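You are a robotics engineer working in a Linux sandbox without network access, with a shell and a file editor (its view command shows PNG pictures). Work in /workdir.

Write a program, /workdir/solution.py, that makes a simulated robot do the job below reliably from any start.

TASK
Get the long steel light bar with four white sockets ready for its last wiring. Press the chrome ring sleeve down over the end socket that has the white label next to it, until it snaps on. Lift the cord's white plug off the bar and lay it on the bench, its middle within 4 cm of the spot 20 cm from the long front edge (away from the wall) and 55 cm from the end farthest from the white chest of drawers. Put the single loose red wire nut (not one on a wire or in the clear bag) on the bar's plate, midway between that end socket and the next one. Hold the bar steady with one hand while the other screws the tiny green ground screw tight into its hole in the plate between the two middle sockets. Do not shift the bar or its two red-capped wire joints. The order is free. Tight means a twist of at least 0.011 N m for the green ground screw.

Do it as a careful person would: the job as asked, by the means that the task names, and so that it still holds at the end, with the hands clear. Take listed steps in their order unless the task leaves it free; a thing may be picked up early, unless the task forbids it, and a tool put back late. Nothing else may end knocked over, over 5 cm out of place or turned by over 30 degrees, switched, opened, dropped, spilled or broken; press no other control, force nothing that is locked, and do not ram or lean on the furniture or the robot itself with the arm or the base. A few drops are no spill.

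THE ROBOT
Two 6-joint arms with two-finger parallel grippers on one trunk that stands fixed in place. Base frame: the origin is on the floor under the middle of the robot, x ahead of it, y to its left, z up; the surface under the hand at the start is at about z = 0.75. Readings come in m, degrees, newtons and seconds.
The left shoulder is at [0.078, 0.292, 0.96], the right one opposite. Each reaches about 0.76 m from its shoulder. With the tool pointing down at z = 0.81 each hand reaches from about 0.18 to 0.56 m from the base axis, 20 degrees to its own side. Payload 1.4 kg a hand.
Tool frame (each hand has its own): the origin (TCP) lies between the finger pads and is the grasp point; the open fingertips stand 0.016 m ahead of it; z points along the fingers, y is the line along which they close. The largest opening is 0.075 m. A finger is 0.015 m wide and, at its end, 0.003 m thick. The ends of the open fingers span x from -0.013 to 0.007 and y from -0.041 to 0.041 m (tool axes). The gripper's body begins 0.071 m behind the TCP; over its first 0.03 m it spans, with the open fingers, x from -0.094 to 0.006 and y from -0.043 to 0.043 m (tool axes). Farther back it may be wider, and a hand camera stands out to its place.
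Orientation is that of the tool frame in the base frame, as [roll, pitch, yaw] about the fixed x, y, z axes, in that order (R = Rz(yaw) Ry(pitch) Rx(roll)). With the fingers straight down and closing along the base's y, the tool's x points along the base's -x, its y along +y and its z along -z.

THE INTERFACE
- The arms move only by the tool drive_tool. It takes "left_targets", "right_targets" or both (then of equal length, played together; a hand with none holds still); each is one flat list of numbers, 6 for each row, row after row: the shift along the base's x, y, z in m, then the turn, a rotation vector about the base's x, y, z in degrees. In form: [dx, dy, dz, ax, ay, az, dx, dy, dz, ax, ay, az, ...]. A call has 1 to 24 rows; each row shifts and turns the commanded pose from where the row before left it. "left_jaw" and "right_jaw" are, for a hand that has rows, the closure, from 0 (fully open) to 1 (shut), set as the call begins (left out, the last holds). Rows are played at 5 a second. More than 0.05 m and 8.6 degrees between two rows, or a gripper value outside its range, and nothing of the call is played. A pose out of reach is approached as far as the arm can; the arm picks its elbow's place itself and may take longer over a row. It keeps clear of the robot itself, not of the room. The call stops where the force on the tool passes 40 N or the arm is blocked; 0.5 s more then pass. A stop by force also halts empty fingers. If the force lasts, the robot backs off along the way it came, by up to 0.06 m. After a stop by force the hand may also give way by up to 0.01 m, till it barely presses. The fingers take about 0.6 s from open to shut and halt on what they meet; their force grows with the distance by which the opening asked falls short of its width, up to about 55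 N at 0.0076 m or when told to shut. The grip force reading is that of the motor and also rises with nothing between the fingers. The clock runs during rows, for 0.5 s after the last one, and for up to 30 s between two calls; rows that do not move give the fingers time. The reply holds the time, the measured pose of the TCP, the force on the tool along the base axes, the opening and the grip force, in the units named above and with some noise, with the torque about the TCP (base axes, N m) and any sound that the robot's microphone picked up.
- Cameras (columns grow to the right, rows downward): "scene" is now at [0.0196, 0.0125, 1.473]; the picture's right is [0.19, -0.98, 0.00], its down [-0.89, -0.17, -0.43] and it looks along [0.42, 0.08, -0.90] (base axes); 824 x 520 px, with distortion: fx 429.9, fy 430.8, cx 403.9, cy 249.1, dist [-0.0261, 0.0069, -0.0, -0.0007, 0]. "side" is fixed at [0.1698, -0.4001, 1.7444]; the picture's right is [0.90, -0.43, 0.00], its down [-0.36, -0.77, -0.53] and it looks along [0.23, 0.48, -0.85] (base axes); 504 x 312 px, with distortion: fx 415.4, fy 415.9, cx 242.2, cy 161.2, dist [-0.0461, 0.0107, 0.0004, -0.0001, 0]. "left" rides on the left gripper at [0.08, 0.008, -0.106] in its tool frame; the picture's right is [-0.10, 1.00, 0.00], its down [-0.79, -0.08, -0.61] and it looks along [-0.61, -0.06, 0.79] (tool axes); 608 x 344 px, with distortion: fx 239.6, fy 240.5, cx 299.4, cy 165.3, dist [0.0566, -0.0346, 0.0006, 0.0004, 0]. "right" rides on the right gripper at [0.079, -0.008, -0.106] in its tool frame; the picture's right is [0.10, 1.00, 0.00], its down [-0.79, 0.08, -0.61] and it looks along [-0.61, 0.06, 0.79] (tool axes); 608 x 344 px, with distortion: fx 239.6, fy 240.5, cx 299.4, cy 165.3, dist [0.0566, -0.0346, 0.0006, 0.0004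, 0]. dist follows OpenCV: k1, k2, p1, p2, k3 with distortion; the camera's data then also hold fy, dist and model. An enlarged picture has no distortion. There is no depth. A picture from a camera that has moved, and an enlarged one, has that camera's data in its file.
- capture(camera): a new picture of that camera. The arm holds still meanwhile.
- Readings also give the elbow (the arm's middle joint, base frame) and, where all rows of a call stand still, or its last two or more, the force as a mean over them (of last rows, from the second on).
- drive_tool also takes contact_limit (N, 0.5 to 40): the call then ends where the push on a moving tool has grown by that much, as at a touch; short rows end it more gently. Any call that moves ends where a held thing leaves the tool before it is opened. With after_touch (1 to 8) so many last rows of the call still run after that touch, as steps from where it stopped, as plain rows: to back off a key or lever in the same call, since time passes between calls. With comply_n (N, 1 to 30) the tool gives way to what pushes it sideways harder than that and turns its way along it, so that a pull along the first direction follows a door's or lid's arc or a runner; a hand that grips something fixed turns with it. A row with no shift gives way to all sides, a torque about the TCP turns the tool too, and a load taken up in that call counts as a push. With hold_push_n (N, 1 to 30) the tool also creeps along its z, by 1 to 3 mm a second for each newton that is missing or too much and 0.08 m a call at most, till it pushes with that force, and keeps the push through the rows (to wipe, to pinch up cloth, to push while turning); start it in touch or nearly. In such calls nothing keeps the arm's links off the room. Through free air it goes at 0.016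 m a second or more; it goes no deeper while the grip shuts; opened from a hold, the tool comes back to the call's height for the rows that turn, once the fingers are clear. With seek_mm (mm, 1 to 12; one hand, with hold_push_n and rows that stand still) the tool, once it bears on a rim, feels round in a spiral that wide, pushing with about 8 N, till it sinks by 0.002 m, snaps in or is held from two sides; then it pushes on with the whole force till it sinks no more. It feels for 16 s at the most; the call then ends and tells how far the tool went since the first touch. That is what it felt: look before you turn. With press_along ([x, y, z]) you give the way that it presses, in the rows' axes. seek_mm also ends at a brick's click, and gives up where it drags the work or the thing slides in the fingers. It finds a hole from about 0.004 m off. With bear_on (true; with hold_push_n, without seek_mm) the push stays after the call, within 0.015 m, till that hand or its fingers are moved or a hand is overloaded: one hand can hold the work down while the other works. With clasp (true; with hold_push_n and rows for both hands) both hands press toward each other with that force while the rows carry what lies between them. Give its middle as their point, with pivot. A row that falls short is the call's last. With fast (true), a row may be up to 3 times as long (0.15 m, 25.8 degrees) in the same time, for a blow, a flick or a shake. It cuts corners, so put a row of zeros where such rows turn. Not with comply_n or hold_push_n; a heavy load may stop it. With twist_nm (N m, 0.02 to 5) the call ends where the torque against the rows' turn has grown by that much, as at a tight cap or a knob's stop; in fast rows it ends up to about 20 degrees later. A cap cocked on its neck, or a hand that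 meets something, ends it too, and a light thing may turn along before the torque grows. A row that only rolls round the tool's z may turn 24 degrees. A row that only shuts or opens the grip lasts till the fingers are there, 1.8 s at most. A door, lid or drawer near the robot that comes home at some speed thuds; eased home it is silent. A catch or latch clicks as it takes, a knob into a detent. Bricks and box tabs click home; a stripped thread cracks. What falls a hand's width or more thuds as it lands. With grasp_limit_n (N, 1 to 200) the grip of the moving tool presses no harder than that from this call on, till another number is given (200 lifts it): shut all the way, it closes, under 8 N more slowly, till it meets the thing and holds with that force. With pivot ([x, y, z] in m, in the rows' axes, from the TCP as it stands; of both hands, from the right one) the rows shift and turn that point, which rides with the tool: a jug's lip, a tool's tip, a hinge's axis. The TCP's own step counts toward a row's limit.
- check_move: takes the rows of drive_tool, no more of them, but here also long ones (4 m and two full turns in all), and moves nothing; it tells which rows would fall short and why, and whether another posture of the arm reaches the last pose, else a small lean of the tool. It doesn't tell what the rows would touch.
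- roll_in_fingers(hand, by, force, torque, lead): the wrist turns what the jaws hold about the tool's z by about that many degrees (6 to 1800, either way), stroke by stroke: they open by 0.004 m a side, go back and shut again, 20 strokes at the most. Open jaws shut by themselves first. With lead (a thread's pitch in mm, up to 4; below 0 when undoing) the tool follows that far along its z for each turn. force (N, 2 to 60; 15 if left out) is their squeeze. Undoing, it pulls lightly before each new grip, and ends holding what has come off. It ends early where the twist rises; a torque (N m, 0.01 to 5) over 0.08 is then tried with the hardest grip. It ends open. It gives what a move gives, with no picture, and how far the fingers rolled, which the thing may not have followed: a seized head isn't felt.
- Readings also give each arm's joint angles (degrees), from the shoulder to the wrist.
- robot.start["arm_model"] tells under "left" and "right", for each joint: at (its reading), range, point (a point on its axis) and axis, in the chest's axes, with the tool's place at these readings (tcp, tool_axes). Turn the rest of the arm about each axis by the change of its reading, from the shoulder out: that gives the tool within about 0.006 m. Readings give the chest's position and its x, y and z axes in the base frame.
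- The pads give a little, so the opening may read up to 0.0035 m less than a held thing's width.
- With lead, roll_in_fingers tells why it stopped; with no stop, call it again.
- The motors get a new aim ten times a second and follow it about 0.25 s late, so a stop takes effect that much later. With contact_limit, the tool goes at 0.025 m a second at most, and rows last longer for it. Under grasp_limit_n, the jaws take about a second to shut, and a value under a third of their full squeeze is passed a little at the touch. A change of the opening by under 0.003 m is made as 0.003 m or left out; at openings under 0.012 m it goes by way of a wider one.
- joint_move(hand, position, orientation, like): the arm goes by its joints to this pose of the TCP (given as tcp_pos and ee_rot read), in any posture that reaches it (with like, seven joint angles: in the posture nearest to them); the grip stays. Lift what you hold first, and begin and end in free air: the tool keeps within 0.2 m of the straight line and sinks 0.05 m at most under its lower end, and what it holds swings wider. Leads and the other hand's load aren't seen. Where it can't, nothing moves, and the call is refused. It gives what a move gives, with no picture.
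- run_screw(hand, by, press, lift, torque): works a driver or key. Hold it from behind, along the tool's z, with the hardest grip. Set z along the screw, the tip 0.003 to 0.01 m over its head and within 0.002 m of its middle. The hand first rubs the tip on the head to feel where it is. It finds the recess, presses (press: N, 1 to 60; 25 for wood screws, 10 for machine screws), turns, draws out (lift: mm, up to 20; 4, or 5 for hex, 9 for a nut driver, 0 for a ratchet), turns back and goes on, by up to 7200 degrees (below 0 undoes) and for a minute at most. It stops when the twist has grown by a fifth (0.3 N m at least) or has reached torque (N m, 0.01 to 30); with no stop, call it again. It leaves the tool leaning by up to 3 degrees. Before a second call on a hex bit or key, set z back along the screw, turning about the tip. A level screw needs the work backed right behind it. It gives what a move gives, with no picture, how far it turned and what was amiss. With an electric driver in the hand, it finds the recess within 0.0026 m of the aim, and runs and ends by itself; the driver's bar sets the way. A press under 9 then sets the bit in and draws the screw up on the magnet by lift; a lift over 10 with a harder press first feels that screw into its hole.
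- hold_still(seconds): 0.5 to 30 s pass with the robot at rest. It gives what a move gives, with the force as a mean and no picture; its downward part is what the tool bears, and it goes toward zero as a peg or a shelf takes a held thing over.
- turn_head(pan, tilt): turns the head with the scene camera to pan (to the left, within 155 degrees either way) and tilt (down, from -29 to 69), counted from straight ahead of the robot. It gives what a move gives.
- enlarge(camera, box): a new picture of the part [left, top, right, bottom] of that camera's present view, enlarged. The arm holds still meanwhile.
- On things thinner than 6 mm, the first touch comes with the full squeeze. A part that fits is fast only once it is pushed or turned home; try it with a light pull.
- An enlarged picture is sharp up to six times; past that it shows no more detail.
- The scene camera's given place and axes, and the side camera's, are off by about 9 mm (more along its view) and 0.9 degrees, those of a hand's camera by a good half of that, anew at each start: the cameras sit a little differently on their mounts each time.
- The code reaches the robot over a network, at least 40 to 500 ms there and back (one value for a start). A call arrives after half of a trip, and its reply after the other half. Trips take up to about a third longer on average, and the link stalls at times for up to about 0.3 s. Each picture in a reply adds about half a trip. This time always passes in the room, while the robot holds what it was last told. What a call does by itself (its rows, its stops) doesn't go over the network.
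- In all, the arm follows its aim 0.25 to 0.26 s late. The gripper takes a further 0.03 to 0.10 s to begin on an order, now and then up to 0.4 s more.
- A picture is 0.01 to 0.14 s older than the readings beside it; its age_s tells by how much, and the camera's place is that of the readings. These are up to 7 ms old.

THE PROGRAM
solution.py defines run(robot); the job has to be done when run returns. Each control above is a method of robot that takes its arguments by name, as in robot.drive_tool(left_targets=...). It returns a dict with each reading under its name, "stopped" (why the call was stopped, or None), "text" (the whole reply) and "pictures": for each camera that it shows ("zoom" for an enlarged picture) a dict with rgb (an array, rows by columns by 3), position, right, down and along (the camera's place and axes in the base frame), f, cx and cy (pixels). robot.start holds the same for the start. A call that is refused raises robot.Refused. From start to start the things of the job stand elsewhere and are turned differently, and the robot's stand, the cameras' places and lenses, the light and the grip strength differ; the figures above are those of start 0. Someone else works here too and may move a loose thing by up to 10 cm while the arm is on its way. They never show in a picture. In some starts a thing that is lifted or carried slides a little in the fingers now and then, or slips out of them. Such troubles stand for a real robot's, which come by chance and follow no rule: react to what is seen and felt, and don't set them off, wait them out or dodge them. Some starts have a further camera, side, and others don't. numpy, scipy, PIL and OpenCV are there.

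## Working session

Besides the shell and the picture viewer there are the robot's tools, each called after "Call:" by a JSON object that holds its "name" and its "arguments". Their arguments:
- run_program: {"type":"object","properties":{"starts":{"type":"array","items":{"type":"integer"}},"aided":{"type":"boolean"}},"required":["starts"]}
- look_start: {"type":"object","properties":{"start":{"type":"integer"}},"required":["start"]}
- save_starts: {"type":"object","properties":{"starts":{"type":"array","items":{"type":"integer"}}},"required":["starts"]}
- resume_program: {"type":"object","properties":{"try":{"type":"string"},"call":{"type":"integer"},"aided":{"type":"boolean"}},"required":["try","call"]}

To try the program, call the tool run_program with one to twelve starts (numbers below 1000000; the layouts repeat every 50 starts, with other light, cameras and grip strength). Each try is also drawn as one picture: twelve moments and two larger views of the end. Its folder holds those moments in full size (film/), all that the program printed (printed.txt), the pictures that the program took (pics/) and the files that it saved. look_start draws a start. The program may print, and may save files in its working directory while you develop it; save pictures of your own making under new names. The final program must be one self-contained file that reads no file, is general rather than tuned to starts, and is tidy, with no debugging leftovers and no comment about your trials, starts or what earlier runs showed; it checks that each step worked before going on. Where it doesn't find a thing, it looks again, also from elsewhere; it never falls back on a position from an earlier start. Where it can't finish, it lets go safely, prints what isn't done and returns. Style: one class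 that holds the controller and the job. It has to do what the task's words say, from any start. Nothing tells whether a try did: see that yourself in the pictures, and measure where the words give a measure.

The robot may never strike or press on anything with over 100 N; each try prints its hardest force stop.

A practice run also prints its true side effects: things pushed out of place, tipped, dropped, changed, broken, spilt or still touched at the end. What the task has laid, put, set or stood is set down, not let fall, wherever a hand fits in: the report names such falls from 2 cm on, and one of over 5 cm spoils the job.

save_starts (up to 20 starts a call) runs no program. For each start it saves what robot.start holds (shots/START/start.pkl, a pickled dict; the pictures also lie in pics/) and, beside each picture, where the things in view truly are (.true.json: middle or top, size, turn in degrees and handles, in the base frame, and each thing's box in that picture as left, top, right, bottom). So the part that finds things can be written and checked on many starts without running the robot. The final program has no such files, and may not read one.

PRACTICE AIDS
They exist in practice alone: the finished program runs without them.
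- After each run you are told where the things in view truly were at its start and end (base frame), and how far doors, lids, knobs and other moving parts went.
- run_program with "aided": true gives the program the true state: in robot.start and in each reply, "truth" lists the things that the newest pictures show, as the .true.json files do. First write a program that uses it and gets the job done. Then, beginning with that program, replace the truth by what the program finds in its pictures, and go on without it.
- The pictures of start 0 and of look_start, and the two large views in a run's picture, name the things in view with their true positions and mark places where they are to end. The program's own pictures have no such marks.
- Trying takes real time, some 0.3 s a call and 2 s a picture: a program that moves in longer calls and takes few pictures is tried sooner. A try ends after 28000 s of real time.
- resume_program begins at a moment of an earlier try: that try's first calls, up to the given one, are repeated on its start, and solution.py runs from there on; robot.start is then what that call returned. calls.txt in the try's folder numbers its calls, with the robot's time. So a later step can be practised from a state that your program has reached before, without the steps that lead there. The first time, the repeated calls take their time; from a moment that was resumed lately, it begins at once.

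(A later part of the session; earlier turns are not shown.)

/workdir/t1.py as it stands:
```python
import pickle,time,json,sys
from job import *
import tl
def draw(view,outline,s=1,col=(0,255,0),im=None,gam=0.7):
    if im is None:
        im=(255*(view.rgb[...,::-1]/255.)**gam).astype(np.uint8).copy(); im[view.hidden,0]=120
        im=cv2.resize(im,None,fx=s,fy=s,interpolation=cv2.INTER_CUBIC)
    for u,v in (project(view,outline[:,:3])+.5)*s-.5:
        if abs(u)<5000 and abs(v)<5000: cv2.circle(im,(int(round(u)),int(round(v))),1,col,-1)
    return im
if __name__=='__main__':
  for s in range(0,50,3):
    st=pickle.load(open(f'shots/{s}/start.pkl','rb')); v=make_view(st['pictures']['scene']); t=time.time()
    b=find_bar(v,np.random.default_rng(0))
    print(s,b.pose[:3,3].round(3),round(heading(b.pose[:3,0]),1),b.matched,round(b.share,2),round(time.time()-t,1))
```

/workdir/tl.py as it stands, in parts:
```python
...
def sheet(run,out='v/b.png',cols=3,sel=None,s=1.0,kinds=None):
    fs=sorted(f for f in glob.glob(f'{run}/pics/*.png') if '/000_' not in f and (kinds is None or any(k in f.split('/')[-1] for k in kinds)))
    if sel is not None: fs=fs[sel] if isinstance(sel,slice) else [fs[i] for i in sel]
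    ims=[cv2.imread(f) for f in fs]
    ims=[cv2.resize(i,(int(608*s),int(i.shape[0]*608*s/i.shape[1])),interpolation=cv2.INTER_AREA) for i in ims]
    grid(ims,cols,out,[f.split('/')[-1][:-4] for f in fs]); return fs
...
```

```bash
cd /workdir; sed -n 950,1346p job.py
```

```text
            if best.matched > 300 and best.share > 0.55:
                self.bar = rigid([*best.pose[:2, 3], BENCH], about_z(heading(best.pose[:3, 0])))
                self.head.pose = self.overview.pose = self.bar @ np.linalg.inv(best.pose) @ self.overview.pose
                return
        raise Failed("the light bar isn't to be seen")

    def find_the_spot(self):
        """Measures the plug's spot from the bench's edges, moving the arms out of the way of each."""
        views = [self.head]
        for aside in (0.22, 0.32, 0.52):
            for arm in (self.left, self.right):
                self.park(arm, aside)
            views.append(self.head_view())
            self.spot = find_spot(views)
            if self.spot is not None:
                return
        raise Failed("the bench's edges aren't to be seen")

    def find_nut(self, view, near, reach, _):
        """The pose of the loose wire nut, or None. Those on wires and in the bag lie in pairs."""
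        nuts = find_nuts(view)

        def merit(nut):
            paired = any(0 < size(nut.pose[:3, 3] - other.pose[:3, 3]) < 0.035 for other in nuts)
            return nut.share + 0.2 * nut.upright - 0.3 * paired

        free = [nut for nut in nuts if size(nut.pose[:3, 3] - near) < reach
                and size((nut.pose[:3, 3] - self.right.points[0])[:2]) < 0.66
                and all(size(nut.pose[:3, 3] - other) > 0.014 for other in self.other_nuts)]
        loose = max(free, key=merit, default=None)
        if loose is None or not self.other_nuts and merit(loose) < 0.8:
            return None
        self.other_nuts = self.other_nuts or [nut.pose[:3, 3] for nut in nuts if nut is not loose]
        return loose.pose

    def seek(self, thing):
        """Looks for a thing with the head and then, from several sides, with its hand."""
        arm, known = thing.arm, thing.pose is not None
        near = (thing.pose if known else self.bar)[:3, 3]
        self.park(arm)
        for zoom, reach in ((4, 0.14), (2.2, 0.4), (1.4, 0.55))[0 if known else 1:]:
            found = thing.find(self.head_view(near, zoom), near, reach, self.random)
            if found is not None:
                thing.pose = found
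                return
        for aside in (0, -0.1, 0.1):
            bearing = self.bearing(arm, near) + 200 * aside
            tip = near + aside * level(bearing + 90) - 0.05 * level(bearing)
            self.travel(arm, self.overhead(arm, tool_at(tip, self.bearing(arm, tip))), OPEN)
            found = thing.find(self.locate(arm), near, 0.25, self.random)
            if found is not None:
                thing.pose = found
                return
        raise Failed(f"the {thing.name} isn't to be seen")

    def close_in(self, thing, grasp, width, heights, least=0):
        """Brings the open fingers down to the last of these heights over their grasp, following the thing."""
        arm = thing.arm
        for _ in range(6):
            self.travel(arm, self.in_reach(arm, grasp(thing.pose), heights[0], least), width)
            for height in heights[1:]:
                self.locate(arm)
                place = thing.pose[:3, 3]
                seen = thing.find(self.look(arm, place, thing.zoom), place, 0.04, self.random)
                if seen is None:
                    self.seek(thing)
                    break
                thing.pose = seen
                if size((seen[:3, 3] - place)[:2]) > 0.012:
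                    break
                goal = self.in_reach(arm, grasp(seen), height)
                if size(difference(goal, self.pose(arm))[:3]) > 0.03:
                    self.move(arm, rigid(4 * MM * UP) @ goal, step=0.01)
                self.settle(arm, goal, 1.2 * MM, 1.5 * MM + 0.1 * height)
            else:
                return
        raise Failed(f"the hand can't get at the {thing.name}")

    def on_bar(self, point):
        return put(np.linalg.inv(self.bar), point)

    # ------------------------------------------------------------ the plug

    def draw_through(self, along):
        """Draws the plug by its cord along the plate, from this place to beyond the leads that arch over it."""
        arm, yaw = self.left, heading(self.bar[:3, 0])
        grip_at = -38 * MM if along > 0.05 else min(along - 0.145, -0.135)
        cord = put(self.bar, [grip_at, -0.033, PLATE])
        self.travel(arm, self.in_reach(arm, tool_at(cord, yaw), 0.06), 0.02)
        for height in (0.028, 0.012, 1.5 * MM):
            self.locate(arm)
            seen = find_cord(self.look(arm, cord, 2.5), self.bar, grip_at)
            if seen is None and height > 0.02:
                raise Slipped("the cord isn't to be seen on the plate")
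            cord = cord if seen is None else seen
            self.settle(arm, self.in_reach(arm, tool_at(cord, yaw), height), 1.3 * MM, 1.5 * MM + 0.1 * height)
        self.grip(arm, 20, 2.5 * MM, 9 * MM)
        end = grip_at - (along - PAST_THE_LEADS) - 5 * MM
        for x, z in ((grip_at - 4 * MM, 0.015), (grip_at - 0.025, 0.016), (end, 0.016), (end, 0.005)):
            if x >= end:
                goal = self.in_reach(arm, tool_at(put(self.bar, [x, -0.038, z]), yaw))
                if self.move(arm, goal, step=0.006)["stopped"]:
                    raise Failed("the plug is caught")
        self.release(arm, 0.02)

    def carry_plug(self):
        """Lifts the plug, carries it low over the cord and lays it on its spot."""
        arm = self.left

        def grasp(plug):
            yaw = heading(plug[:3, 0])
            yaw += 180 * (abs(wrap(yaw - self.bearing(arm, plug[:3, 3]))) > 105)
            away = self.on_bar(plug[:3, 3])[1] > -0.06
            return tool_at(plug[:3, 3] - 3.5 * MM * UP, yaw, 5 * away, yaw + 90)

        self.close_in(self.plug, grasp, 0.032, (0.06, 0.02, 0))
        self.grip(arm, 25, 0.017, 0.028)
        start, middle = self.pose(arm), self.plug.pose[:3, 3]
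        turn = np.radians(wrap(self.bearing(arm, self.spot) - 80 - yaw_of(start)))
        way = self.spot + PLUG_MIDDLE * UP - middle
        for share, height in ((0, 0.032), (0.1, 0.032), (0.5, 0.032), (1, 0.025), (1, 0.004)):
            goal = motion(np.r_[share * way, 0, 0, share * turn], middle) @ start
            self.move(arm, self.in_reach(arm, goal, height), step=0.008)
        self.locate(arm)
        self.lower(arm, TIP * UP, tip_of(goal) - MM * UP, 2 * MM, 5 * MM)
        self.release(arm, 0.042)
        self.plug.pose = rigid(self.spot + PLUG_MIDDLE * UP)

    def lay_plug(self):
        """One round of work on the plug; tells whether it was found lying on its spot."""
        if self.spot is None:
            self.find_the_spot()
        self.ready(self.left)
        self.seek(self.plug)
        middle = self.plug.pose[:3, 3]
        if size((middle - self.spot)[:2]) < 0.022:
            return True
        along, across, _ = self.on_bar(middle)
        if along > PAST_THE_LEADS + 0.014 and abs(across) < 0.06:
            self.draw_through(along)
            self.plug.pose = self.bar @ rigid([PAST_THE_LEADS, -0.02, PLUG_MIDDLE], about_z(45))
        else:
            self.carry_plug()
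        return False

    # ------------------------------------------------------------ the ground screw

    def hold_bar(self):
        """Takes the bar's front flange in the right hand and bears down on it."""
        arm = self.right
        grasp = tool_at(put(self.bar, FLANGE), heading(self.bar[:3, 0]))
        self.travel(arm, self.in_reach(arm, grasp, 0.07), 0.016)
        self.locate(arm)
        self.move(arm, self.in_reach(arm, grasp, 0.024), step=0.01)
        for height in (0.011, 0.003):
            self.locate(arm)
            self.settle(arm, self.in_reach(arm, grasp, height), MM, 1.5 * MM)
        self.grip(arm, 25, 0.5 * MM, 5 * MM)
        self.play(arm, [STILL] * 10, hold_push_n=8, bear_on=True)

    def measure_screw(self, guess, turn=np.eye(3)):
        return fit_screw(self.look(self.left, guess, 8), guess, turn, self.random)

    def pick_screw(self, lean):
        """Takes the screw by its head; gives the place of its point in the tool's frame."""
        arm = self.left

        def grasp(screw):
            top = screw[:3, 3]
            return self.in_reach(arm, tool_at(top - 3.2 * MM * UP, self.bearing(arm, top) - 105, lean), least=5)

        self.close_in(self.screw, grasp, 0.018, (0.055, 0.02, 0.008), least=12)
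        for _ in range(4):
            seen = self.measure_screw(self.screw.pose[:3, 3])
            if seen is None:
                raise Slipped("the screw isn't standing between the fingers")
            self.screw.pose = seen
            miss = tip_of(grasp(seen)) - self.tip(arm)
            if abs(miss[2]) < MM and size(miss) < 2 * MM:
                break
            self.settle(arm, grasp(seen), 1.3 * MM, 0.7 * MM)
        self.grip(arm, 30, 5 * MM, 9.5 * MM)
        top = put(np.linalg.inv(self.pose(arm)), self.screw.pose[:3, 3]) * [1, 0, 1]
        return top - SCREW_HEIGHT * tool_at(top, 0, lean)[2, :3]

    def turn_screw(self, point, yaw, **options):
        """Turns the left hand about the upright through a point that rides with it, to this yaw on the bar."""
        pose = self.pose(self.left)
        turn = wrap(yaw + heading(self.bar[:3, 0]) - yaw_of(pose))
        angles = np.radians(np.linspace(0, turn, int(abs(turn) / 12) + 2)[1:])
        goals = [motion(np.r_[0, 0, 0, 0, 0, angle], put(pose, point)) @ pose for angle in angles]
        return self.move(self.left, *goals, step=0.02, rest=2, **options)

    def thread_holds(self):
        """Pulls lightly on the screw: a thread that has caught keeps the hand down."""
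        arm, start = self.left, self.tip(self.left)[2]
        for _ in range(7):
            self.play(arm, [np.r_[MM * UP, 0, 0, 0]] * 4 + [STILL] * 2)
            if self.tip(arm)[2] > start + 3.5 * MM:
                return False
        self.play(arm, [np.r_[-2 * MM * UP, 0, 0, 0]] * 7)
        return True

    def start_screw(self, lean):
        """Brings the screw to its hole and turns it there till the thread catches."""
        arm, hole, yaw = self.left, put(self.bar, GROUND_HOLE), heading(self.bar[:3, 0]) + STROKE[0] + 6
        point = self.pick_screw(lean)

        def over(place, height):
            pose = tool_at(place, yaw, lean)
            return self.in_reach(arm, rigid(place - put(pose, point)) @ pose, height)

        self.move(arm, self.in_reach(arm, self.pose(arm), 0.03, 8), step=0.006)
        behind = put(self.bar, [GROUND_HOLE[0] + 0.01, 0.04, 0])
        self.swing(arm, self.in_reach(arm, self.pose(arm), 0.015, 5))
        self.swing(arm, self.in_reach(arm, over(behind, 0.045), least=10))
        self.swing(arm, over(hole, 0.035))
        self.screw.pose = rigid(hole)
        self.locate(arm)
        self.move(arm, over(hole, 0.016), step=0.006)
        for forth, aside in ((0, 0), (0, 0), (0.7, 0), (-0.7, 0), (0, 0.7), (0, -0.7), (1.3, 0), (-1.3, 0)):
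            aim = hole + about_z(yaw) @ [forth, aside, 0] * MM
            self.locate(arm)
            self.settle(arm, over(aim, 0.008), MM, 2 * MM)
            for height, pace in ((3.5 * MM, MM), (1.5 * MM, 0.5 * MM), (0, 0.5 * MM)):
                self.locate(arm)
                self.lower(arm, point, aim + height * UP, pace, 0.4 * MM)
            self.play(arm, [np.r_[-0.5 * MM * UP, 0, 0, 0]] * 10 + [STILL])
            self.turn_screw(point, STROKE[1] - 2)
            if self.thread_holds():
                return
            self.play(arm, [np.r_[2 * MM * UP, 0, 0, 0]] * 3)
            self.turn_screw(point, STROKE[0] + 6)
        raise Failed("the screw's thread doesn't catch")

    def tighten_screw(self, lean):
        """Turns the screw stroke by stroke, with a new grip each time, till it stops the hand twice."""
        arm, hole, misses = self.left, put(self.bar, GROUND_HOLE), 0
        ready = tool_at(hole + 8 * MM * UP, heading(self.bar[:3, 0]) + STROKE[0], lean)
        for _ in range(30):
            self.release(arm, 0.018)
            self.play(arm, [np.r_[2 * MM * UP, 0, 0, 0]] * 6)
            back = np.radians(wrap(yaw_of(self.pose(arm)) - yaw_of(ready)))
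            self.move(arm, *[motion(np.r_[0, 0, 0, 0, 0, share * back], hole) @ ready
                             for share in (0.8, 0.6, 0.4, 0.2, 0)], step=0.02)
            self.locate(arm)
            self.lower(arm, TIP * UP, hole + (2 * MM + PAD_FRONT * np.sin(np.radians(lean))) * UP, MM, MM)
            try:
                self.grip(arm, 15, 5 * MM, 9.5 * MM)
                if all(self.turn_screw(TIP * UP, STROKE[1], twist_nm=0.04)["stopped"] for _ in range(2)):
                    self.release(arm, 0.018)
                    return
            except Slipped:
                misses += 1
                if misses == 4:
                    raise
        raise Failed("the screw doesn't come tight")

    def drive_screw(self):
        """Screws the ground screw in while the other hand holds the bar; tells whether it sits tight."""
        for arm in (self.left, self.right):
            self.ready(arm)
        self.seek(self.screw)
        hole, yaw = put(self.bar, GROUND_HOLE), heading(self.bar[:3, 0])
        lean = self.least_lean(self.left, [(hole + 0.012 * UP, yaw + angle) for angle in np.linspace(*STROKE, 5)])
        self.hold_bar()
        self.start_screw(lean)
        self.tighten_screw(lean)
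        self.play(self.left, [np.r_[2 * MM * UP, 0, 0, 0]] * 8)
        self.locate(self.left)
        top = self.measure_screw(hole + 3.3 * MM * UP)
        self.withdraw(self.left)
        self.release(self.right, 0.016)
        self.withdraw(self.right)
        return top is not None and size(top[:3, 3] - hole) < 5 * MM

    # ------------------------------------------------------------ the sleeve

    def measure_sleeve(self, view, guess):
        """The sleeve's pose near a guess, or None."""
        best = best_fit(view, sleeve_outline, [guess], np.diag([3, 3, 3, 60, 60, 0]) * MM, self.random, 6000, 1.5)
        return best.pose if best.matched > 50 and best.share > 0.45 else None

    def press_sleeve(self):
        """Carries the sleeve to the socket by the label and presses it down; tells whether it snapped on."""
        arm, seat = self.right, put(self.bar, SLEEVE_SEAT)
        top = put(self.bar, [SOCKETS[3], 0, SOCKET_TOP])
        self.ready(arm)
        self.seek(self.sleeve)

        def grasp(sleeve):
            tip = sleeve[:3, 3] + 7 * MM * UP
            places = [(place, self.bearing(arm, place)) for place in (tip, tip + 0.05 * UP, top + 0.02 * UP)]
            return tool_at(tip, places[0][1], self.least_lean(arm, places))

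        self.close_in(self.sleeve, grasp, OPEN, (0.06, 0.012, 0))
        self.grip(arm, 35, 0.044, 0.053)
        held = np.linalg.inv(self.pose(arm)) @ self.sleeve.pose
        turn = about_z(self.bearing(arm, top) - yaw_of(self.pose(arm)))
        self.move(arm, self.in_reach(arm, self.pose(arm), SOCKET_TOP + 0.016), step=0.008)
        for height in (0.012, 0.005):
            self.move(arm, self.in_reach(arm, rigid(top, turn) @ np.linalg.inv(held), height), step=0.008)
            self.locate(arm)
            guess = self.pose(arm) @ held
            seen = self.measure_sleeve(self.look(arm, guess[:3, 3], 2), guess)
            if seen is not None:
                held = np.linalg.inv(self.pose(arm)) @ seen
        self.settle(arm, self.in_reach(arm, rigid(top, turn) @ np.linalg.inv(held), 0.005), MM, 3 * MM)
        self.locate(arm)
        snapped = False
        for _ in range(45):
            miss = put(self.pose(arm), held[:3, 3]) - seat
            steer = np.clip(-0.5 * miss[:2], -MM, MM) * (miss[2] > 6 * MM)
            reply = self.play(arm, [np.r_[steer, -2 * MM, 0, 0, 0] / 4] * 4 + [STILL])
            snapped = "snap" in reply["text"]
            if snapped or reply["stopped"] or miss[2] < -6 * MM:
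                break
        self.play(arm, [np.r_[-MM * UP, 0, 0, 0]] * 8 + [STILL])
        self.play(arm, [np.r_[2 * MM * UP, 0, 0, 0]] * 7 + [STILL])
        self.release(arm, OPEN)
        self.withdraw(arm, 0.08)
        self.locate(arm)
        seen = self.measure_sleeve(self.look(arm, seat, 2), rigid(seat))
        return snapped and seen is not None and size(seen[:3, 3] - seat) < 4 * MM

    # ------------------------------------------------------------ the wire nut

    def place_nut(self):
        """One round of work on the wire nut; tells whether it was found on its spot."""
        arm, spot = self.right, put(self.bar, NUT_SPOT)
        self.ready(arm)
        self.seek(self.nut)
        if size((self.nut.pose[:3, 3] - spot)[:2]) < 0.012:
            return True

        def grasp(nut):
            yaw, upright = self.bearing(arm, nut[:3, 3]), nut[2, 2] > 0.7
            tip = np.r_[nut[:2, 3], BENCH + (0.009 if upright else 0.003)]
            lean = self.least_lean(arm, [(tip, yaw), (spot + 0.03 * UP, self.bearing(arm, spot))])
            return tool_at(tip, yaw if upright else yaw + wrap(heading(nut[:3, 2]) - yaw, 180), lean)

        self.close_in(self.nut, grasp, 0.034, (0.06, 0.022, 0))
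        self.grip(arm, 15, 6 * MM, 16 * MM)
        start, foot = self.pose(arm), np.r_[self.nut.pose[:2, 3], BENCH]
        turn = np.radians(wrap(self.bearing(arm, spot) - yaw_of(start)))
        for share, height in ((0, 0.028), (0.1, 0.02), (1, 0.018)):
            goal = motion(np.r_[share * (spot - foot), 0, 0, share * turn], foot) @ start
            self.move(arm, self.in_reach(arm, goal, height), step=0.008)
        self.nut.pose = rigid(spot + NUT_HEIGHT / 2 * UP)
        self.locate(arm)
        self.settle(arm, self.in_reach(arm, goal, 0.006), 1.5 * MM, 2 * MM)
        self.lower(arm, TIP * UP, tip_of(goal) + 0.3 * MM * UP, MM, 2 * MM)
        self.play(arm, [np.r_[-0.5 * MM * UP, 0, 0, 0]] * 4)
        self.release(arm, 0.034)
        return False

    # ------------------------------------------------------------ the job

    def ready(self, arm):
        """Makes sure that this hand's camera is calibrated and that the other hand is out of its way."""
        self.park(self.right if arm is self.left else self.left)
        if not arm.calibrated:
            self.calibrate(arm)

    def attempt(self, step, rounds):
        """Repeats a step till it finds its work done; gives the last trouble if it doesn't."""
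        trouble = "it doesn't end up where it belongs"
        for _ in range(rounds):
            try:
                if step():
                    return None
            except (Failed, self.robot.Refused) as error:
                trouble = str(error)
                for arm in (self.left, self.right):
                    if arm.holds or self.tip(arm)[2] < BENCH + 0.05:
                        self.let_go(arm)
        return trouble

    def run(self):
        try:
            self.find_the_bar()
        except Failed as error:
            print(f"Nothing is done: {error}.")
            return
        for task, step, rounds in (("The plug isn't laid on its spot", self.lay_plug, 7),
                                   ("The ground screw isn't screwed tight", self.drive_screw, 3),
                                   ("The sleeve isn't snapped on", self.press_sleeve, 4),
                                   ("The wire nut isn't on the plate", self.place_nut, 5)):
            trouble = self.attempt(step, rounds)
            if trouble:
                print(f"{task}: {trouble}.")
        for arm in (self.left, self.right):
            self.park(arm)


def run(robot):
    Job(robot).run()
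```

```bash
cd /workdir; cat dev.py; cat tl.py; ls runs/037_start4; cat runs/037_start4/log.txt | cut -c1-260 | head -120
```

```text
import sys,pickle,time,os,glob,hashlib,traceback
sys.path.insert(0,'/workdir')
import job
from job import *
from t1 import draw
np.set_printoptions(precision=1,suppress=True,linewidth=200,legacy='1.25')
LAST={}; CUR=[None]
LOG=open('log.txt','a') if os.getcwd()!='/workdir' else sys.stdout
def log(*a): print(*a,file=LOG,flush=True)
def say(*a): print(*a); LOG is sys.stdout or log(*a)
_fit=job.fit
def fit2(*a,**k):
    r=_fit(*a,**k); LAST['fit']=r; return r
job.fit=fit2
_best=job.best_fit
def best2(view,outline_of,*a,**k):
    r=_best(view,outline_of,*a,**k); j=CUR[0]; LAST['best']=r
    if j is not None and j.bar is not None:
        j.snap(view,outline_of.__name__[:-8],outline_of(r.pose,view))
        log(f'  fit#{j.n}',outline_of.__name__[:-8],r.matched,round(r.share,2),j.B(r.pose[:3,3]),'yaw',round(wrap(heading(r.pose[:3,0])-heading(j.bar[:3,0]))),'tilt',round(np.degrees(np.arccos(min(1,r.pose[2,2])))))
    return r
job.best_fit=best2
_cord=job.find_cord
def cord2(view,bar,along):
    r=_cord(view,bar,along); j=CUR[0]
    if j: j.snap(view,'cord',pts=None if r is None else r+3*MM*UP); log(f'  cord#{j.n}',None if r is None else j.B(r))
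    return r
job.find_cord=cord2
_nuts=job.find_nuts
def nuts2(view):
    r=_nuts(view); j=CUR[0]
    if j: j.snap(view,'nuts',pts=[n.pose[:3,3] for n in r] or None); log(f'  nuts#{j.n}',[(j.B(n.pose[:3,3]).tolist(),int(n.upright),round(n.share,2)) for n in r[:4]])
    return r
job.find_nuts=nuts2
_screw=job.find_screw
def screw2(view,*a):
    r=_screw(view,*a); j=CUR[0]
    if j: j.snap(view,'speck',pts=None if r is None else r[:3,3]); log(f'  speck#{j.n}',None if r is None else j.B(r[:3,3]))
    return r
job.find_screw=screw2
_line=job.strongest_line
def line2(*a):
    r=_line(*a); log('  line',round(heading(r[0]),2),round(r[1],4),round(r[2],1)); return r
job.strongest_line=line2
TRACE='find_the_bar find_the_spot calibrate seek close_in draw_through carry_plug lay_plug hold_bar pick_screw start_screw tighten_screw drive_screw press_sleeve place_nut let_go thread_holds grip release lower settle turn_screw'.split()
BIG='lay_plug drive_screw press_sleeve place_nut'.split()
class Dev(Job):
    n=0; goal=None; PICS=True
    def B(s,p): return (s.on_bar(p)*1000).round(1)
    def snap(s,view,tag,outline=None,pts=None):
        s.n+=1
        im=draw(view,np.zeros((0,7)) if outline is None else outline)
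        if pts is not None:
            for u,v in project(view,np.atleast_2d(pts)):
                if abs(u)<5000 and abs(v)<5000: cv2.drawMarker(im,(int(round(u)),int(round(v))),(255,0,255),cv2.MARKER_CROSS,12,1)
        cv2.imwrite(f'd{s.n:03d}_{tag}.jpg',im)
        if tag!='loc' or not view.located: pickle.dump((view,s.bar),open(f'd{s.n:03d}_{tag}.pkl','wb'))
    def locate(s,arm,view=None):
        t=time.time(); v=super().locate(arm,view); r=LAST['fit']
        log(f'  locate#{s.n+1}',arm.name,'' if v.located else 'FAILED',r.matched,round(r.share,2),'tw',(r.twist[:3]*1000).round(1),np.degrees(r.twist[3:]).round(1),'tip',s.B(s.tip(arm)),round(time.time()-t,1))
        s.snap(v,'loc',bar_outline(s.bar,v)); return v
    def call(s,control,**k):
        r=super().call(control,**k); b=brief(r)
        if r.get('stopped') or 'heard' in r['text']: log('  !! call',s.calls,r.get('stopped'),'|',b)
        return r
    def state(s,arm): 
        P=s.pose(arm); return f"{arm.name[0].upper()} tip {s.B(s.tip(arm))} yaw {wrap(yaw_of(P)-heading(s.bar[:3,0])):.0f} lean {np.degrees(np.arccos(min(1,-P[2,2]))):.0f} w {1000*float(s.read(arm,'width')):.1f} Fz {s.read(arm,'ft_force')[2]}"
    def __init__(s,robot):
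        super().__init__(robot); s.calls=0; s.robot=Proxy(robot,s); CUR[0]=s; s.truth={}; s.note(robot.start)
    def note(s,r):
        for t in r.get('truth',[]) or []:
            if t['name'] in NAMES and 'centre' in t: s.truth[t['name']]=t
    def T(s,name):
        t=s.truth.get(name); b=s.truth.get('vanity light bar')
        if not t or not b: return None
        if not hasattr(s,'tb'): s.tb=rigid(np.r_[b['centre'][:2],.75]+[-.00025,.0005,0],about_z(-84.2))
        return (put(np.linalg.inv(s.tb),t['centre'])*1000).round().astype(int).tolist(),t.get('yaw'),t.get('tilt')
    def dump(s):
        os.makedirs('st',exist_ok=True)
        d={k:v for k,v in s.__dict__.items() if k not in('robot','goal','plug','screw','sleeve','nut')}
        d['poses']={k:getattr(s,k).pose for k in('plug','screw','sleeve','nut')}
        d['now']={k:v for k,v in s.now.items() if k not in('pictures','truth')}
        class P(pickle.Pickler):
            def persistent_id(self,o):
                if isinstance(o,np.ndarray) and o.size>100000:
                    if id(o) not in HEAVY:
                        f=f'/workdir/heavy/{hashlib.md5(o.tobytes()).hexdigest()}.npy'; HEAVY[id(o)]=(o,f)
                        if not os.path.exists(f): np.save(f,o)
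                    return HEAVY[id(o)][1]
        with open(f'st/{s.calls}.pkl','wb') as f: P(f).dump(d)
    @classmethod
    def load(c,robot,run,call,start=None):
        class U(pickle.Unpickler):
            def persistent_load(self,f): return np.load(f)
        s=c.__new__(c); d=U(open(glob.glob(f'/workdir/runs/{run:03d}_start{"*" if start is None else start}/st/{call}.pkl')[0],'rb')).load()
        poses=d.pop('poses'); s.__dict__.update(d); s.name_things()
        for k,p in poses.items(): getattr(s,k).pose=p
        s.robot=Proxy(robot,s); CUR[0]=s; return s
    def mark(s,tag): s.dump(); say('== MARK',tag,s.calls)
HEAVY={}
NAMES={'green ground screw':'screw','extension cord plug':'plug','spare wire nut':'nut','chrome socket sleeve':'sleeve','vanity light bar':'bar'}
def traced(name):
    def f(s,*a,**k):
        c=s.calls; t0=time.time(); arm=a[0] if a and hasattr(a[0],'lens') else (a[0].arm if a and hasattr(a[0],'arm') else s.left)
        if name not in('grip','release','lower','settle','turn_screw'): log(f'> {name} @{c}',getattr(a[0],'name','') if a else '')
        try: r=getattr(Job,name)(s,*a,**k)
        except Exception as e:
            (say if name in BIG else log)(f'< {name} @{c}-{s.calls} RAISED',repr(e)); raise
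        extra=''
        if name in('lower','settle'): extra='miss '+str(((put(s.pose(arm),a[1])-a[2]) if name=='lower' else s.tip(arm)-tip_of(a[1]))*1000)
        if name in('turn_screw','thread_holds','pick_screw'): extra=str(s.T('green ground screw'))
        if name in('seek','close_in'): extra=f"at {s.B(a[0].pose[:3,3])} truth {[s.T(n) for n,m in NAMES.items() if m in a[0].name]}"
        if name=='find_the_spot': extra=f'spot {s.B(s.spot)} (true {put(np.linalg.inv(TB),[.315,.19,.75])*1000})'
        shown=r['stopped'] if isinstance(r,dict) else (r*1000 if isinstance(r,np.ndarray) else r)
        if name in BIG: say(f'< {name} @{c}-{s.calls}',shown,f'{time.time()-t0:.0f}s')
        else: log(f'< {name} @{c}-{s.calls}',shown,s.state(arm) if s.bar is not None else '',extra)
        return r
    return f
for n in TRACE: setattr(Dev,n,traced(n))
class Proxy:
    def __init__(s,r,j): s.r=r; s.j=j; s.start=r.start; s.Refused=getattr(r,'Refused',Exception)
    def __getattr__(s,n):
        def f(**k):
            s.j.dump(); out=getattr(s.r,n)(**k); s.j.calls+=1; s.j.note(out); return out
        return f
TB=rigid([0.50675,0.0695,0.75],about_z(-84.2))
def brief(r):
    keys=('time_s','left_','right_','chest','head')
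    return ' | '.join(l for l in r['text'].split('\n') if not l.startswith(keys))[:400]
import cv2, numpy as np, json, pickle, glob
def crop(path, box=None, s=3, out='v/a.png', interp=cv2.INTER_CUBIC):
    im=cv2.imread(path)
    if box: im=im[box[1]:box[3],box[0]:box[2]]
    im=cv2.resize(im,None,fx=s,fy=s,interpolation=interp)
    if out: cv2.imwrite(out,im)
    return im
def grid(ims, cols, out, labels=None):
    h=max(i.shape[0] for i in ims); w=max(i.shape[1] for i in ims)
    rows=(len(ims)+cols-1)//cols
    g=np.zeros((rows*h,cols*w,3),np.uint8)
    for k,i in enumerate(ims):
        r,c=divmod(k,cols)
        if i.ndim==2: i=cv2.cvtColor(i,cv2.COLOR_GRAY2BGR)
        g[r*h:r*h+i.shape[0],c*w:c*w+i.shape[1]]=i
        if labels: cv2.putText(g,str(labels[k]),(c*w+4,r*h+16),cv2.FONT_HERSHEY_SIMPLEX,0.55,(0,255,255),1,cv2.LINE_AA)
    cv2.imwrite(out,g)
def plot(series, out=None, W=600, H=330, title='', lines=True):
    im=np.full((H,W,3),255,np.uint8)
    X=np.concatenate([np.asarray(s[0],float) for s in series]); Y=np.concatenate([np.asarray(s[1],float) for s in series])
    x0,x1,y0,y1=X.min(),X.max()+1e-9,Y.min(),Y.max()+1e-9
    f=lambda x,y:(int(55+(x-x0)/(x1-x0)*(W-70)),int(H-25-(y-y0)/(y1-y0)*(H-50)))
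    for t in np.linspace(0,1,5):
        y=y0+t*(y1-y0); x=x0+t*(x1-x0)
        cv2.line(im,f(x0,y),f(x1,y),(220,220,220)); cv2.putText(im,f'{y:.3g}',(2,f(x0,y)[1]),0,0.4,(0,0,0))
        cv2.line(im,f(x,y0),f(x,y1),(220,220,220)); cv2.putText(im,f'{x:.3g}',(f(x,y0)[0]-15,H-5),0,0.4,(0,0,0))
    cols=[(200,0,0),(0,0,220),(0,150,0),(0,140,255),(160,0,160),(100,100,100)]
    for k,(xs,ys) in enumerate(series):
        P=[f(x,y) for x,y in zip(xs,ys)]
        for i,p in enumerate(P):
            cv2.circle(im,p,2,cols[k%6],-1)
            if i and lines: cv2.line(im,P[i-1],p,cols[k%6],1,cv2.LINE_AA)
    cv2.putText(im,title,(60,15),0,0.5,(0,0,0))
    if out: cv2.imwrite(out,im)
    return im
def sheet(run,out='v/b.png',cols=3,sel=None,s=1.0,kinds=None):
    fs=sorted(f for f in glob.glob(f'{run}/pics/*.png') if '/000_' not in f and (kinds is None or any(k in f.split('/')[-1] for k in kinds)))
    if sel is not None: fs=fs[sel] if isinstance(sel,slice) else [fs[i] for i in sel]
    ims=[cv2.imread(f) for f in fs]
    ims=[cv2.resize(i,(int(608*s),int(i.shape[0]*608*s/i.shape[1])),interpolation=cv2.INTER_AREA) for i in ims]
    grid(ims,cols,out,[f.split('/')[-1][:-4] for f in fs]); return fs
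def dsheet(run,out='v/a.png',cols=3,sel=None,s=1.0,pat='d*.jpg'):
    fs=sorted(glob.glob(f'{run}/{pat}'))
    if sel is not None: fs=fs[sel] if isinstance(sel,slice) else [fs[i] for i in sel]
    ims=[cv2.imread(f) for f in fs]
    ims=[cv2.resize(i,(int(608*s),int(i.shape[0]*608*s/i.shape[1])),interpolation=cv2.INTER_AREA) for i in ims]
    grid(ims,cols,out,[f.split('/')[-1][:-4] for f in fs]); return fs
def last(k=1): return sorted(glob.glob('/workdir/runs/*'))[-k]
calls.txt
d001_loc.jpg
d002_plug.jpg
d002_plug.pkl
d003_loc.jpg
d004_cord.jpg
d004_cord.pkl
d005_loc.jpg
d006_cord.jpg
d006_cord.pkl
d007_loc.jpg
d008_cord.jpg
d008_cord.pkl
d009_plug.jpg
d009_plug.pkl
d010_loc.jpg
d011_plug.jpg
d011_plug.pkl
d012_loc.jpg
d013_plug.jpg
d013_plug.pkl
d014_loc.jpg
film
film.png
log.txt
pics
printed.txt
solution.py
st
> find_the_bar @0 
< find_the_bar @0-5 None L tip [-404.8 -237.7  198.4] yaw 115 lean 0 w 75.0 Fz -0.1 
> lay_plug @5 
> find_the_spot @5 
  line 4.25 0.1268 9.0
  line 94.25 0.4646 9.1
  line 4.25 0.1268 8.3
  line 94.25 0.7436 9.1
  line -1.25 0.1919 7.9
  line 88.75 0.5335 5.5
< find_the_spot @5-14 RAISED Failed("the bench's edges aren't to be seen")
< lay_plug @5-14 RAISED Failed("the bench's edges aren't to be seen")
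> lay_plug @14 
> find_the_spot @14 
  line 4.25 0.1268 10.1
  line 94.25 0.4646 8.8
  line 4.25 0.1268 9.6
  line 94.25 0.7436 9.9
  line -1.25 0.1919 9.1
  line 88.75 0.5335 6.0
< find_the_spot @14-23 RAISED Failed("the bench's edges aren't to be seen")
< lay_plug @14-23 RAISED Failed("the bench's edges aren't to be seen")
> lay_plug @23 
> find_the_spot @23 
  line 4.25 0.1268 9.4
  line 94.25 0.4646 8.7
  line 4.25 0.1268 8.6
  line 94.25 0.7436 10.3
< find_the_spot @23-29 None L tip [-281.8 -249.3  199.8] yaw 88 lean 0 w 75.0 Fz 1.2 spot [-180.3 -253.5    0. ] (true [-139.3 -178.6    0. ])
> calibrate @30 left
  locate#1 left  334 0.66 tw [-17.9  -0.6   4.2] [-1.6 -3.7  1. ] tip [-85.7  -2.5 108.9] 2.6
< calibrate @30-33 None L tip [-85.7  -2.5 108.9] yaw 76 lean 21 w 75.0 Fz 1.7 
> seek @33 plug
  fit#2 plug 78 0.5 [106.3 -10.1   8.6] yaw 54 tilt 3
< seek @33-35 None L tip [-400.5 -234.7  195.5] yaw 115 lean 0 w 75.0 Fz 0.8 at [106.3 -10.1   8.6] truth [([107, -12, 10], -121.0, 90)]
> draw_through @35 
  locate#3 left  157 0.7 tw [2.3 1.3 0.8] [-0.4  0.8  0.4] tip [-35.5 -32.3  60.4] 1.7
  cord#4 [-38.  -31.5   1.5]
< settle @39-42 True L tip [-37.8 -31.6  32.5] yaw -0 lean 1 w 19.7 Fz 1.5 miss [-0.  -0.2  3. ]
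  locate#5 left  127 0.73 tw [-1.1  0.4 -0.4] [ 0.1 -0.   0.1] tip [-37.6 -29.5  32.8] 1.7
  cord#6 [-38.  -31.5   1.5]
< settle @44-47 True L tip [-37.8 -31.7  14.6] yaw -0 lean 1 w 19.7 Fz 0.9 miss [-0.2 -0.3  1.1]
  locate#7 left  108 0.76 tw [-1.3 -0.4 -0.1] [-0.  0. -0.] tip [-37.8 -29.2  14.8] 1.7
  cord#8 [-38.  -32.5   1.5]
< settle @49-52 True L tip [-38.3 -32.5   4.4] yaw -1 lean 1 w 19.7 Fz 1.4 miss [-0.   0.3  1.4]
< grip @52-53 None L tip [-38.2 -32.8   2.5] yaw -0 lean 1 w 4.5 Fz 1.7 
< release @57-58 None L tip [-176.   -37.7    8. ] yaw -0 lean 1 w 20.3 Fz -0.9 
< draw_through @35-58 None L tip [-176.   -37.7    8. ] yaw -0 lean 1 w 20.3 Fz -0.9 
< lay_plug @23-58 False 164s
> lay_plug @58 
> seek @58 plug
  fit#9 plug 99 0.63 [-22.7 -20.5   8.3] yaw 46 tilt 4
< seek @58-62 None L tip [-402.7 -233.4  202.8] yaw 114 lean 1 w 20.3 Fz 0.5 at [-22.7 -20.5   8.3] truth [([-23, -22, 10], -129.0, 90)]
> carry_plug @62 
> close_in @62 plug
  locate#10 left  178 0.58 tw [ 5.1 -5.5  1.5] [-0.1 -0.9 -0.4] tip [-28.3 -22.4  67.4] 2.0
  fit#11 plug 77 0.55 [-23.6 -20.    9. ] yaw 45 tilt 2
  !! call 68 stopped in row 4 (left hand): the force on the tool passed its limit at 40 N (the readings are from after the stop); the commanded pose is now the measured one | left joints allow a turn about the tool's z of: [110.0, -130.0] | stops so far: 1, th
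  !! call 70 stopped in row 6 (left hand): the force on the tool passed its limit at 40 N (the readings are from after the stop); the commanded pose is now the measured one | left joints allow a turn about the tool's z of: [110.0, -130.0] | stops so far: 2, th
  !! call 72 stopped in row 3 (left hand): the force on the tool passed its limit at 40 N (the readings are from after the stop); the commanded pose is now the measured one | left joints allow a turn about the tool's z of: [110.0, -130.0] | stops so far: 3, th
  !! call 74 stopped in row 4 (left hand): the force on the tool passed its limit at 40 N (the readings are from after the stop); the commanded pose is now the measured one | left joints allow a turn about the tool's z of: [110.0, -130.0] | stops so far: 4, th
  !! call 75 stopped in row 6 (left hand): the force on the tool passed its limit at 40 N (the readings are from after the stop); the commanded pose is now the measured one | left joints allow a turn about the tool's z of: [110.0, -130.0] | stops so far: 5, th
  !! call 76 stopped in row 11 (left hand): the force on the tool passed its limit at 40 N (the readings are from after the stop); the commanded pose is now the measured one | left joints allow a turn about the tool's z of: [110.0, -130.0] | stops so far: 6, t
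  !! call 78 stopped in row 2 (left hand): the force on the tool passed its limit at 40 N (the readings are from after the stop); the commanded pose is now the measured one | left joints allow a turn about the tool's z of: [110.0, -130.0] | stops so far: 7, th
  !! call 79 stopped in row 11 (left hand): the force on the tool passed its limit at 40 N (the readings are from after the stop); the commanded pose is now the measured one | left joints allow a turn about the tool's z of: [110.0, -130.0] | stops so far: 8, t
  !! call 80 stopped in row 10 (left hand): the force on the tool passed its limit at 40 N (the readings are from after the stop); the commanded pose is now the measured one | left joints allow a turn about the tool's z of: [110.0, -130.0] | stops so far: 9, t
  !! call 81 stopped in row 9 (left hand): the force on the tool passed its limit at 40 N (the readings are from after the stop); the commanded pose is now the measured one | left joints allow a turn about the tool's z of: [110.0, -130.0] | stops so far: 10, t
< settle @67-81 False L tip [-38.1 -41.1   9. ] yaw 45 lean 5 w 32.3 Fz 0.4 miss [-22.4  12.3 -16.5]
  locate#12 left  133 0.62 tw [4.2 0.  0.1] [-0.  -0.1 -0. ] tip [-36.8 -42.4  12.3] 2.3
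  fit#13 plug 82 0.59 [-20.9 -19.7   8.4] yaw 45 tilt 1
< settle @83-88 True L tip [-21.2 -20.4   4.6] yaw 45 lean 8 w 32.3 Fz 2.3 miss [-0.7  0.2 -0.3]
< close_in @62-88 None L tip [-21.2 -20.4   4.6] yaw 45 lean 8 w 32.3 Fz 2.3 at [-20.9 -19.7   8.4] truth [([-23, -21, 10], -129.0, 90)]
< grip @88-89 None L tip [-21.6 -21.6   5.1] yaw 45 lean 8 w 22.2 Fz 1.2 
  locate#14 left  163 0.53 tw [-0.1  0.3  1. ] [-0.2  0.3 -0.3] tip [-179.1 -250.3   11.1] 1.8
< lower @95-108 True L tip [-181.8 -251.5    3.9] yaw -14 lean 12 w 22.4 Fz 35.2 miss [ 2.4 -0.2 -0.3]
< release @108-109 None L tip [-179.  -242.    11.8] yaw -15 lean 13 w 42.2 Fz 2.0 
< carry_plug @62-109 None L tip [-179.  -242.    11.8] yaw -15 lean 13 w 42.2 Fz 2.0 
< lay_plug @58-109 False 228s
the bench's edges aren't to be seen
== MARK plug 109
```

```bash
cd /workdir; ls runs/037_start4/pics runs/037_start4/film; sed -n 60,115p runs/037_start4/calls.txt | cut -c1-220; python -c "
from tl import *
sheet('runs/037_start4','v/b.png',cols=2,sel=slice(0,6),s=1.35,kinds=['scene'])"
```

```text
runs/037_start4/film:
00_0s.png
01_19s.png
02_36s.png
03_47s.png
04_60s.png
05_76s.png
06_89s.png
07_126s.png
08_150s.png
09_182s.png
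10_229s.png
11_270s.png

runs/037_start4/pics:
000_left.json
000_left.png
000_right.json
000_right.png
000_scene.json
000_scene.png
000_side.json
000_side.png
005_scene.json
005_scene.png
006_zoom.json
006_zoom.png
010_scene.json
010_scene.png
014_scene.json
014_scene.png
018_scene.json
018_scene.png
022_scene.json
022_scene.png
026_scene.json
026_scene.png
030_scene.json
030_scene.png
034_scene.json
034_scene.png
038_scene.json
038_scene.png
042_zoom.json
042_zoom.png
043_left.json
043_left.png
046_zoom.json
046_zoom.png
050_left.json
050_left.png
051_zoom.json
051_zoom.png
056_left.json
056_left.png
057_zoom.json
057_zoom.png
062_left.json
062_left.png
063_zoom.json
063_zoom.png
080_zoom.json
080_zoom.png
084_left.json
084_left.png
085_zoom.json
085_zoom.png
105_left.json
105_left.png
106_zoom.json
106_zoom.png
120_left.json
120_left.png
60 150.3 s drive_tool
61 155.1 s drive_tool
62 155.6 s enlarge
63 162.4 s drive_tool
64 165.9 s drive_tool
65 166.4 s capture
66 167.7 s enlarge
67 171.4 s drive_tool
68 173.2 s drive_tool
69 176.4 s drive_tool
70 179.0 s drive_tool
71 182.2 s drive_tool
72 183.7 s drive_tool
73 186.9 s drive_tool
74 188.7 s drive_tool
75 190.9 s drive_tool
76 194.2 s drive_tool
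77 197.4 s drive_tool
78 198.7 s drive_tool
79 201.8 s drive_tool
80 204.7 s drive_tool
81 207.4 s drive_tool
82 207.9 s capture
83 209.2 s enlarge
84 214.0 s drive_tool
85 216.0 s drive_tool
86 217.8 s drive_tool
87 219.6 s drive_tool
88 221.4 s drive_tool
89 224.6 s drive_tool
90 226.6 s drive_tool
91 228.7 s drive_tool
92 232.7 s drive_tool
93 237.6 s drive_tool
94 239.7 s drive_tool
95 240.3 s capture
96 243.0 s drive_tool
97 245.0 s drive_tool
98 247.0 s drive_tool
99 249.0 s drive_tool
100 250.9 s drive_tool
101 252.9 s drive_tool
102 254.8 s drive_tool
103 256.8 s drive_tool
104 258.9 s drive_tool
105 261.0 s drive_tool
106 263.0 s drive_tool
107 265.0 s drive_tool
108 267.1 s drive_tool
109 269.4 s drive_tool
```

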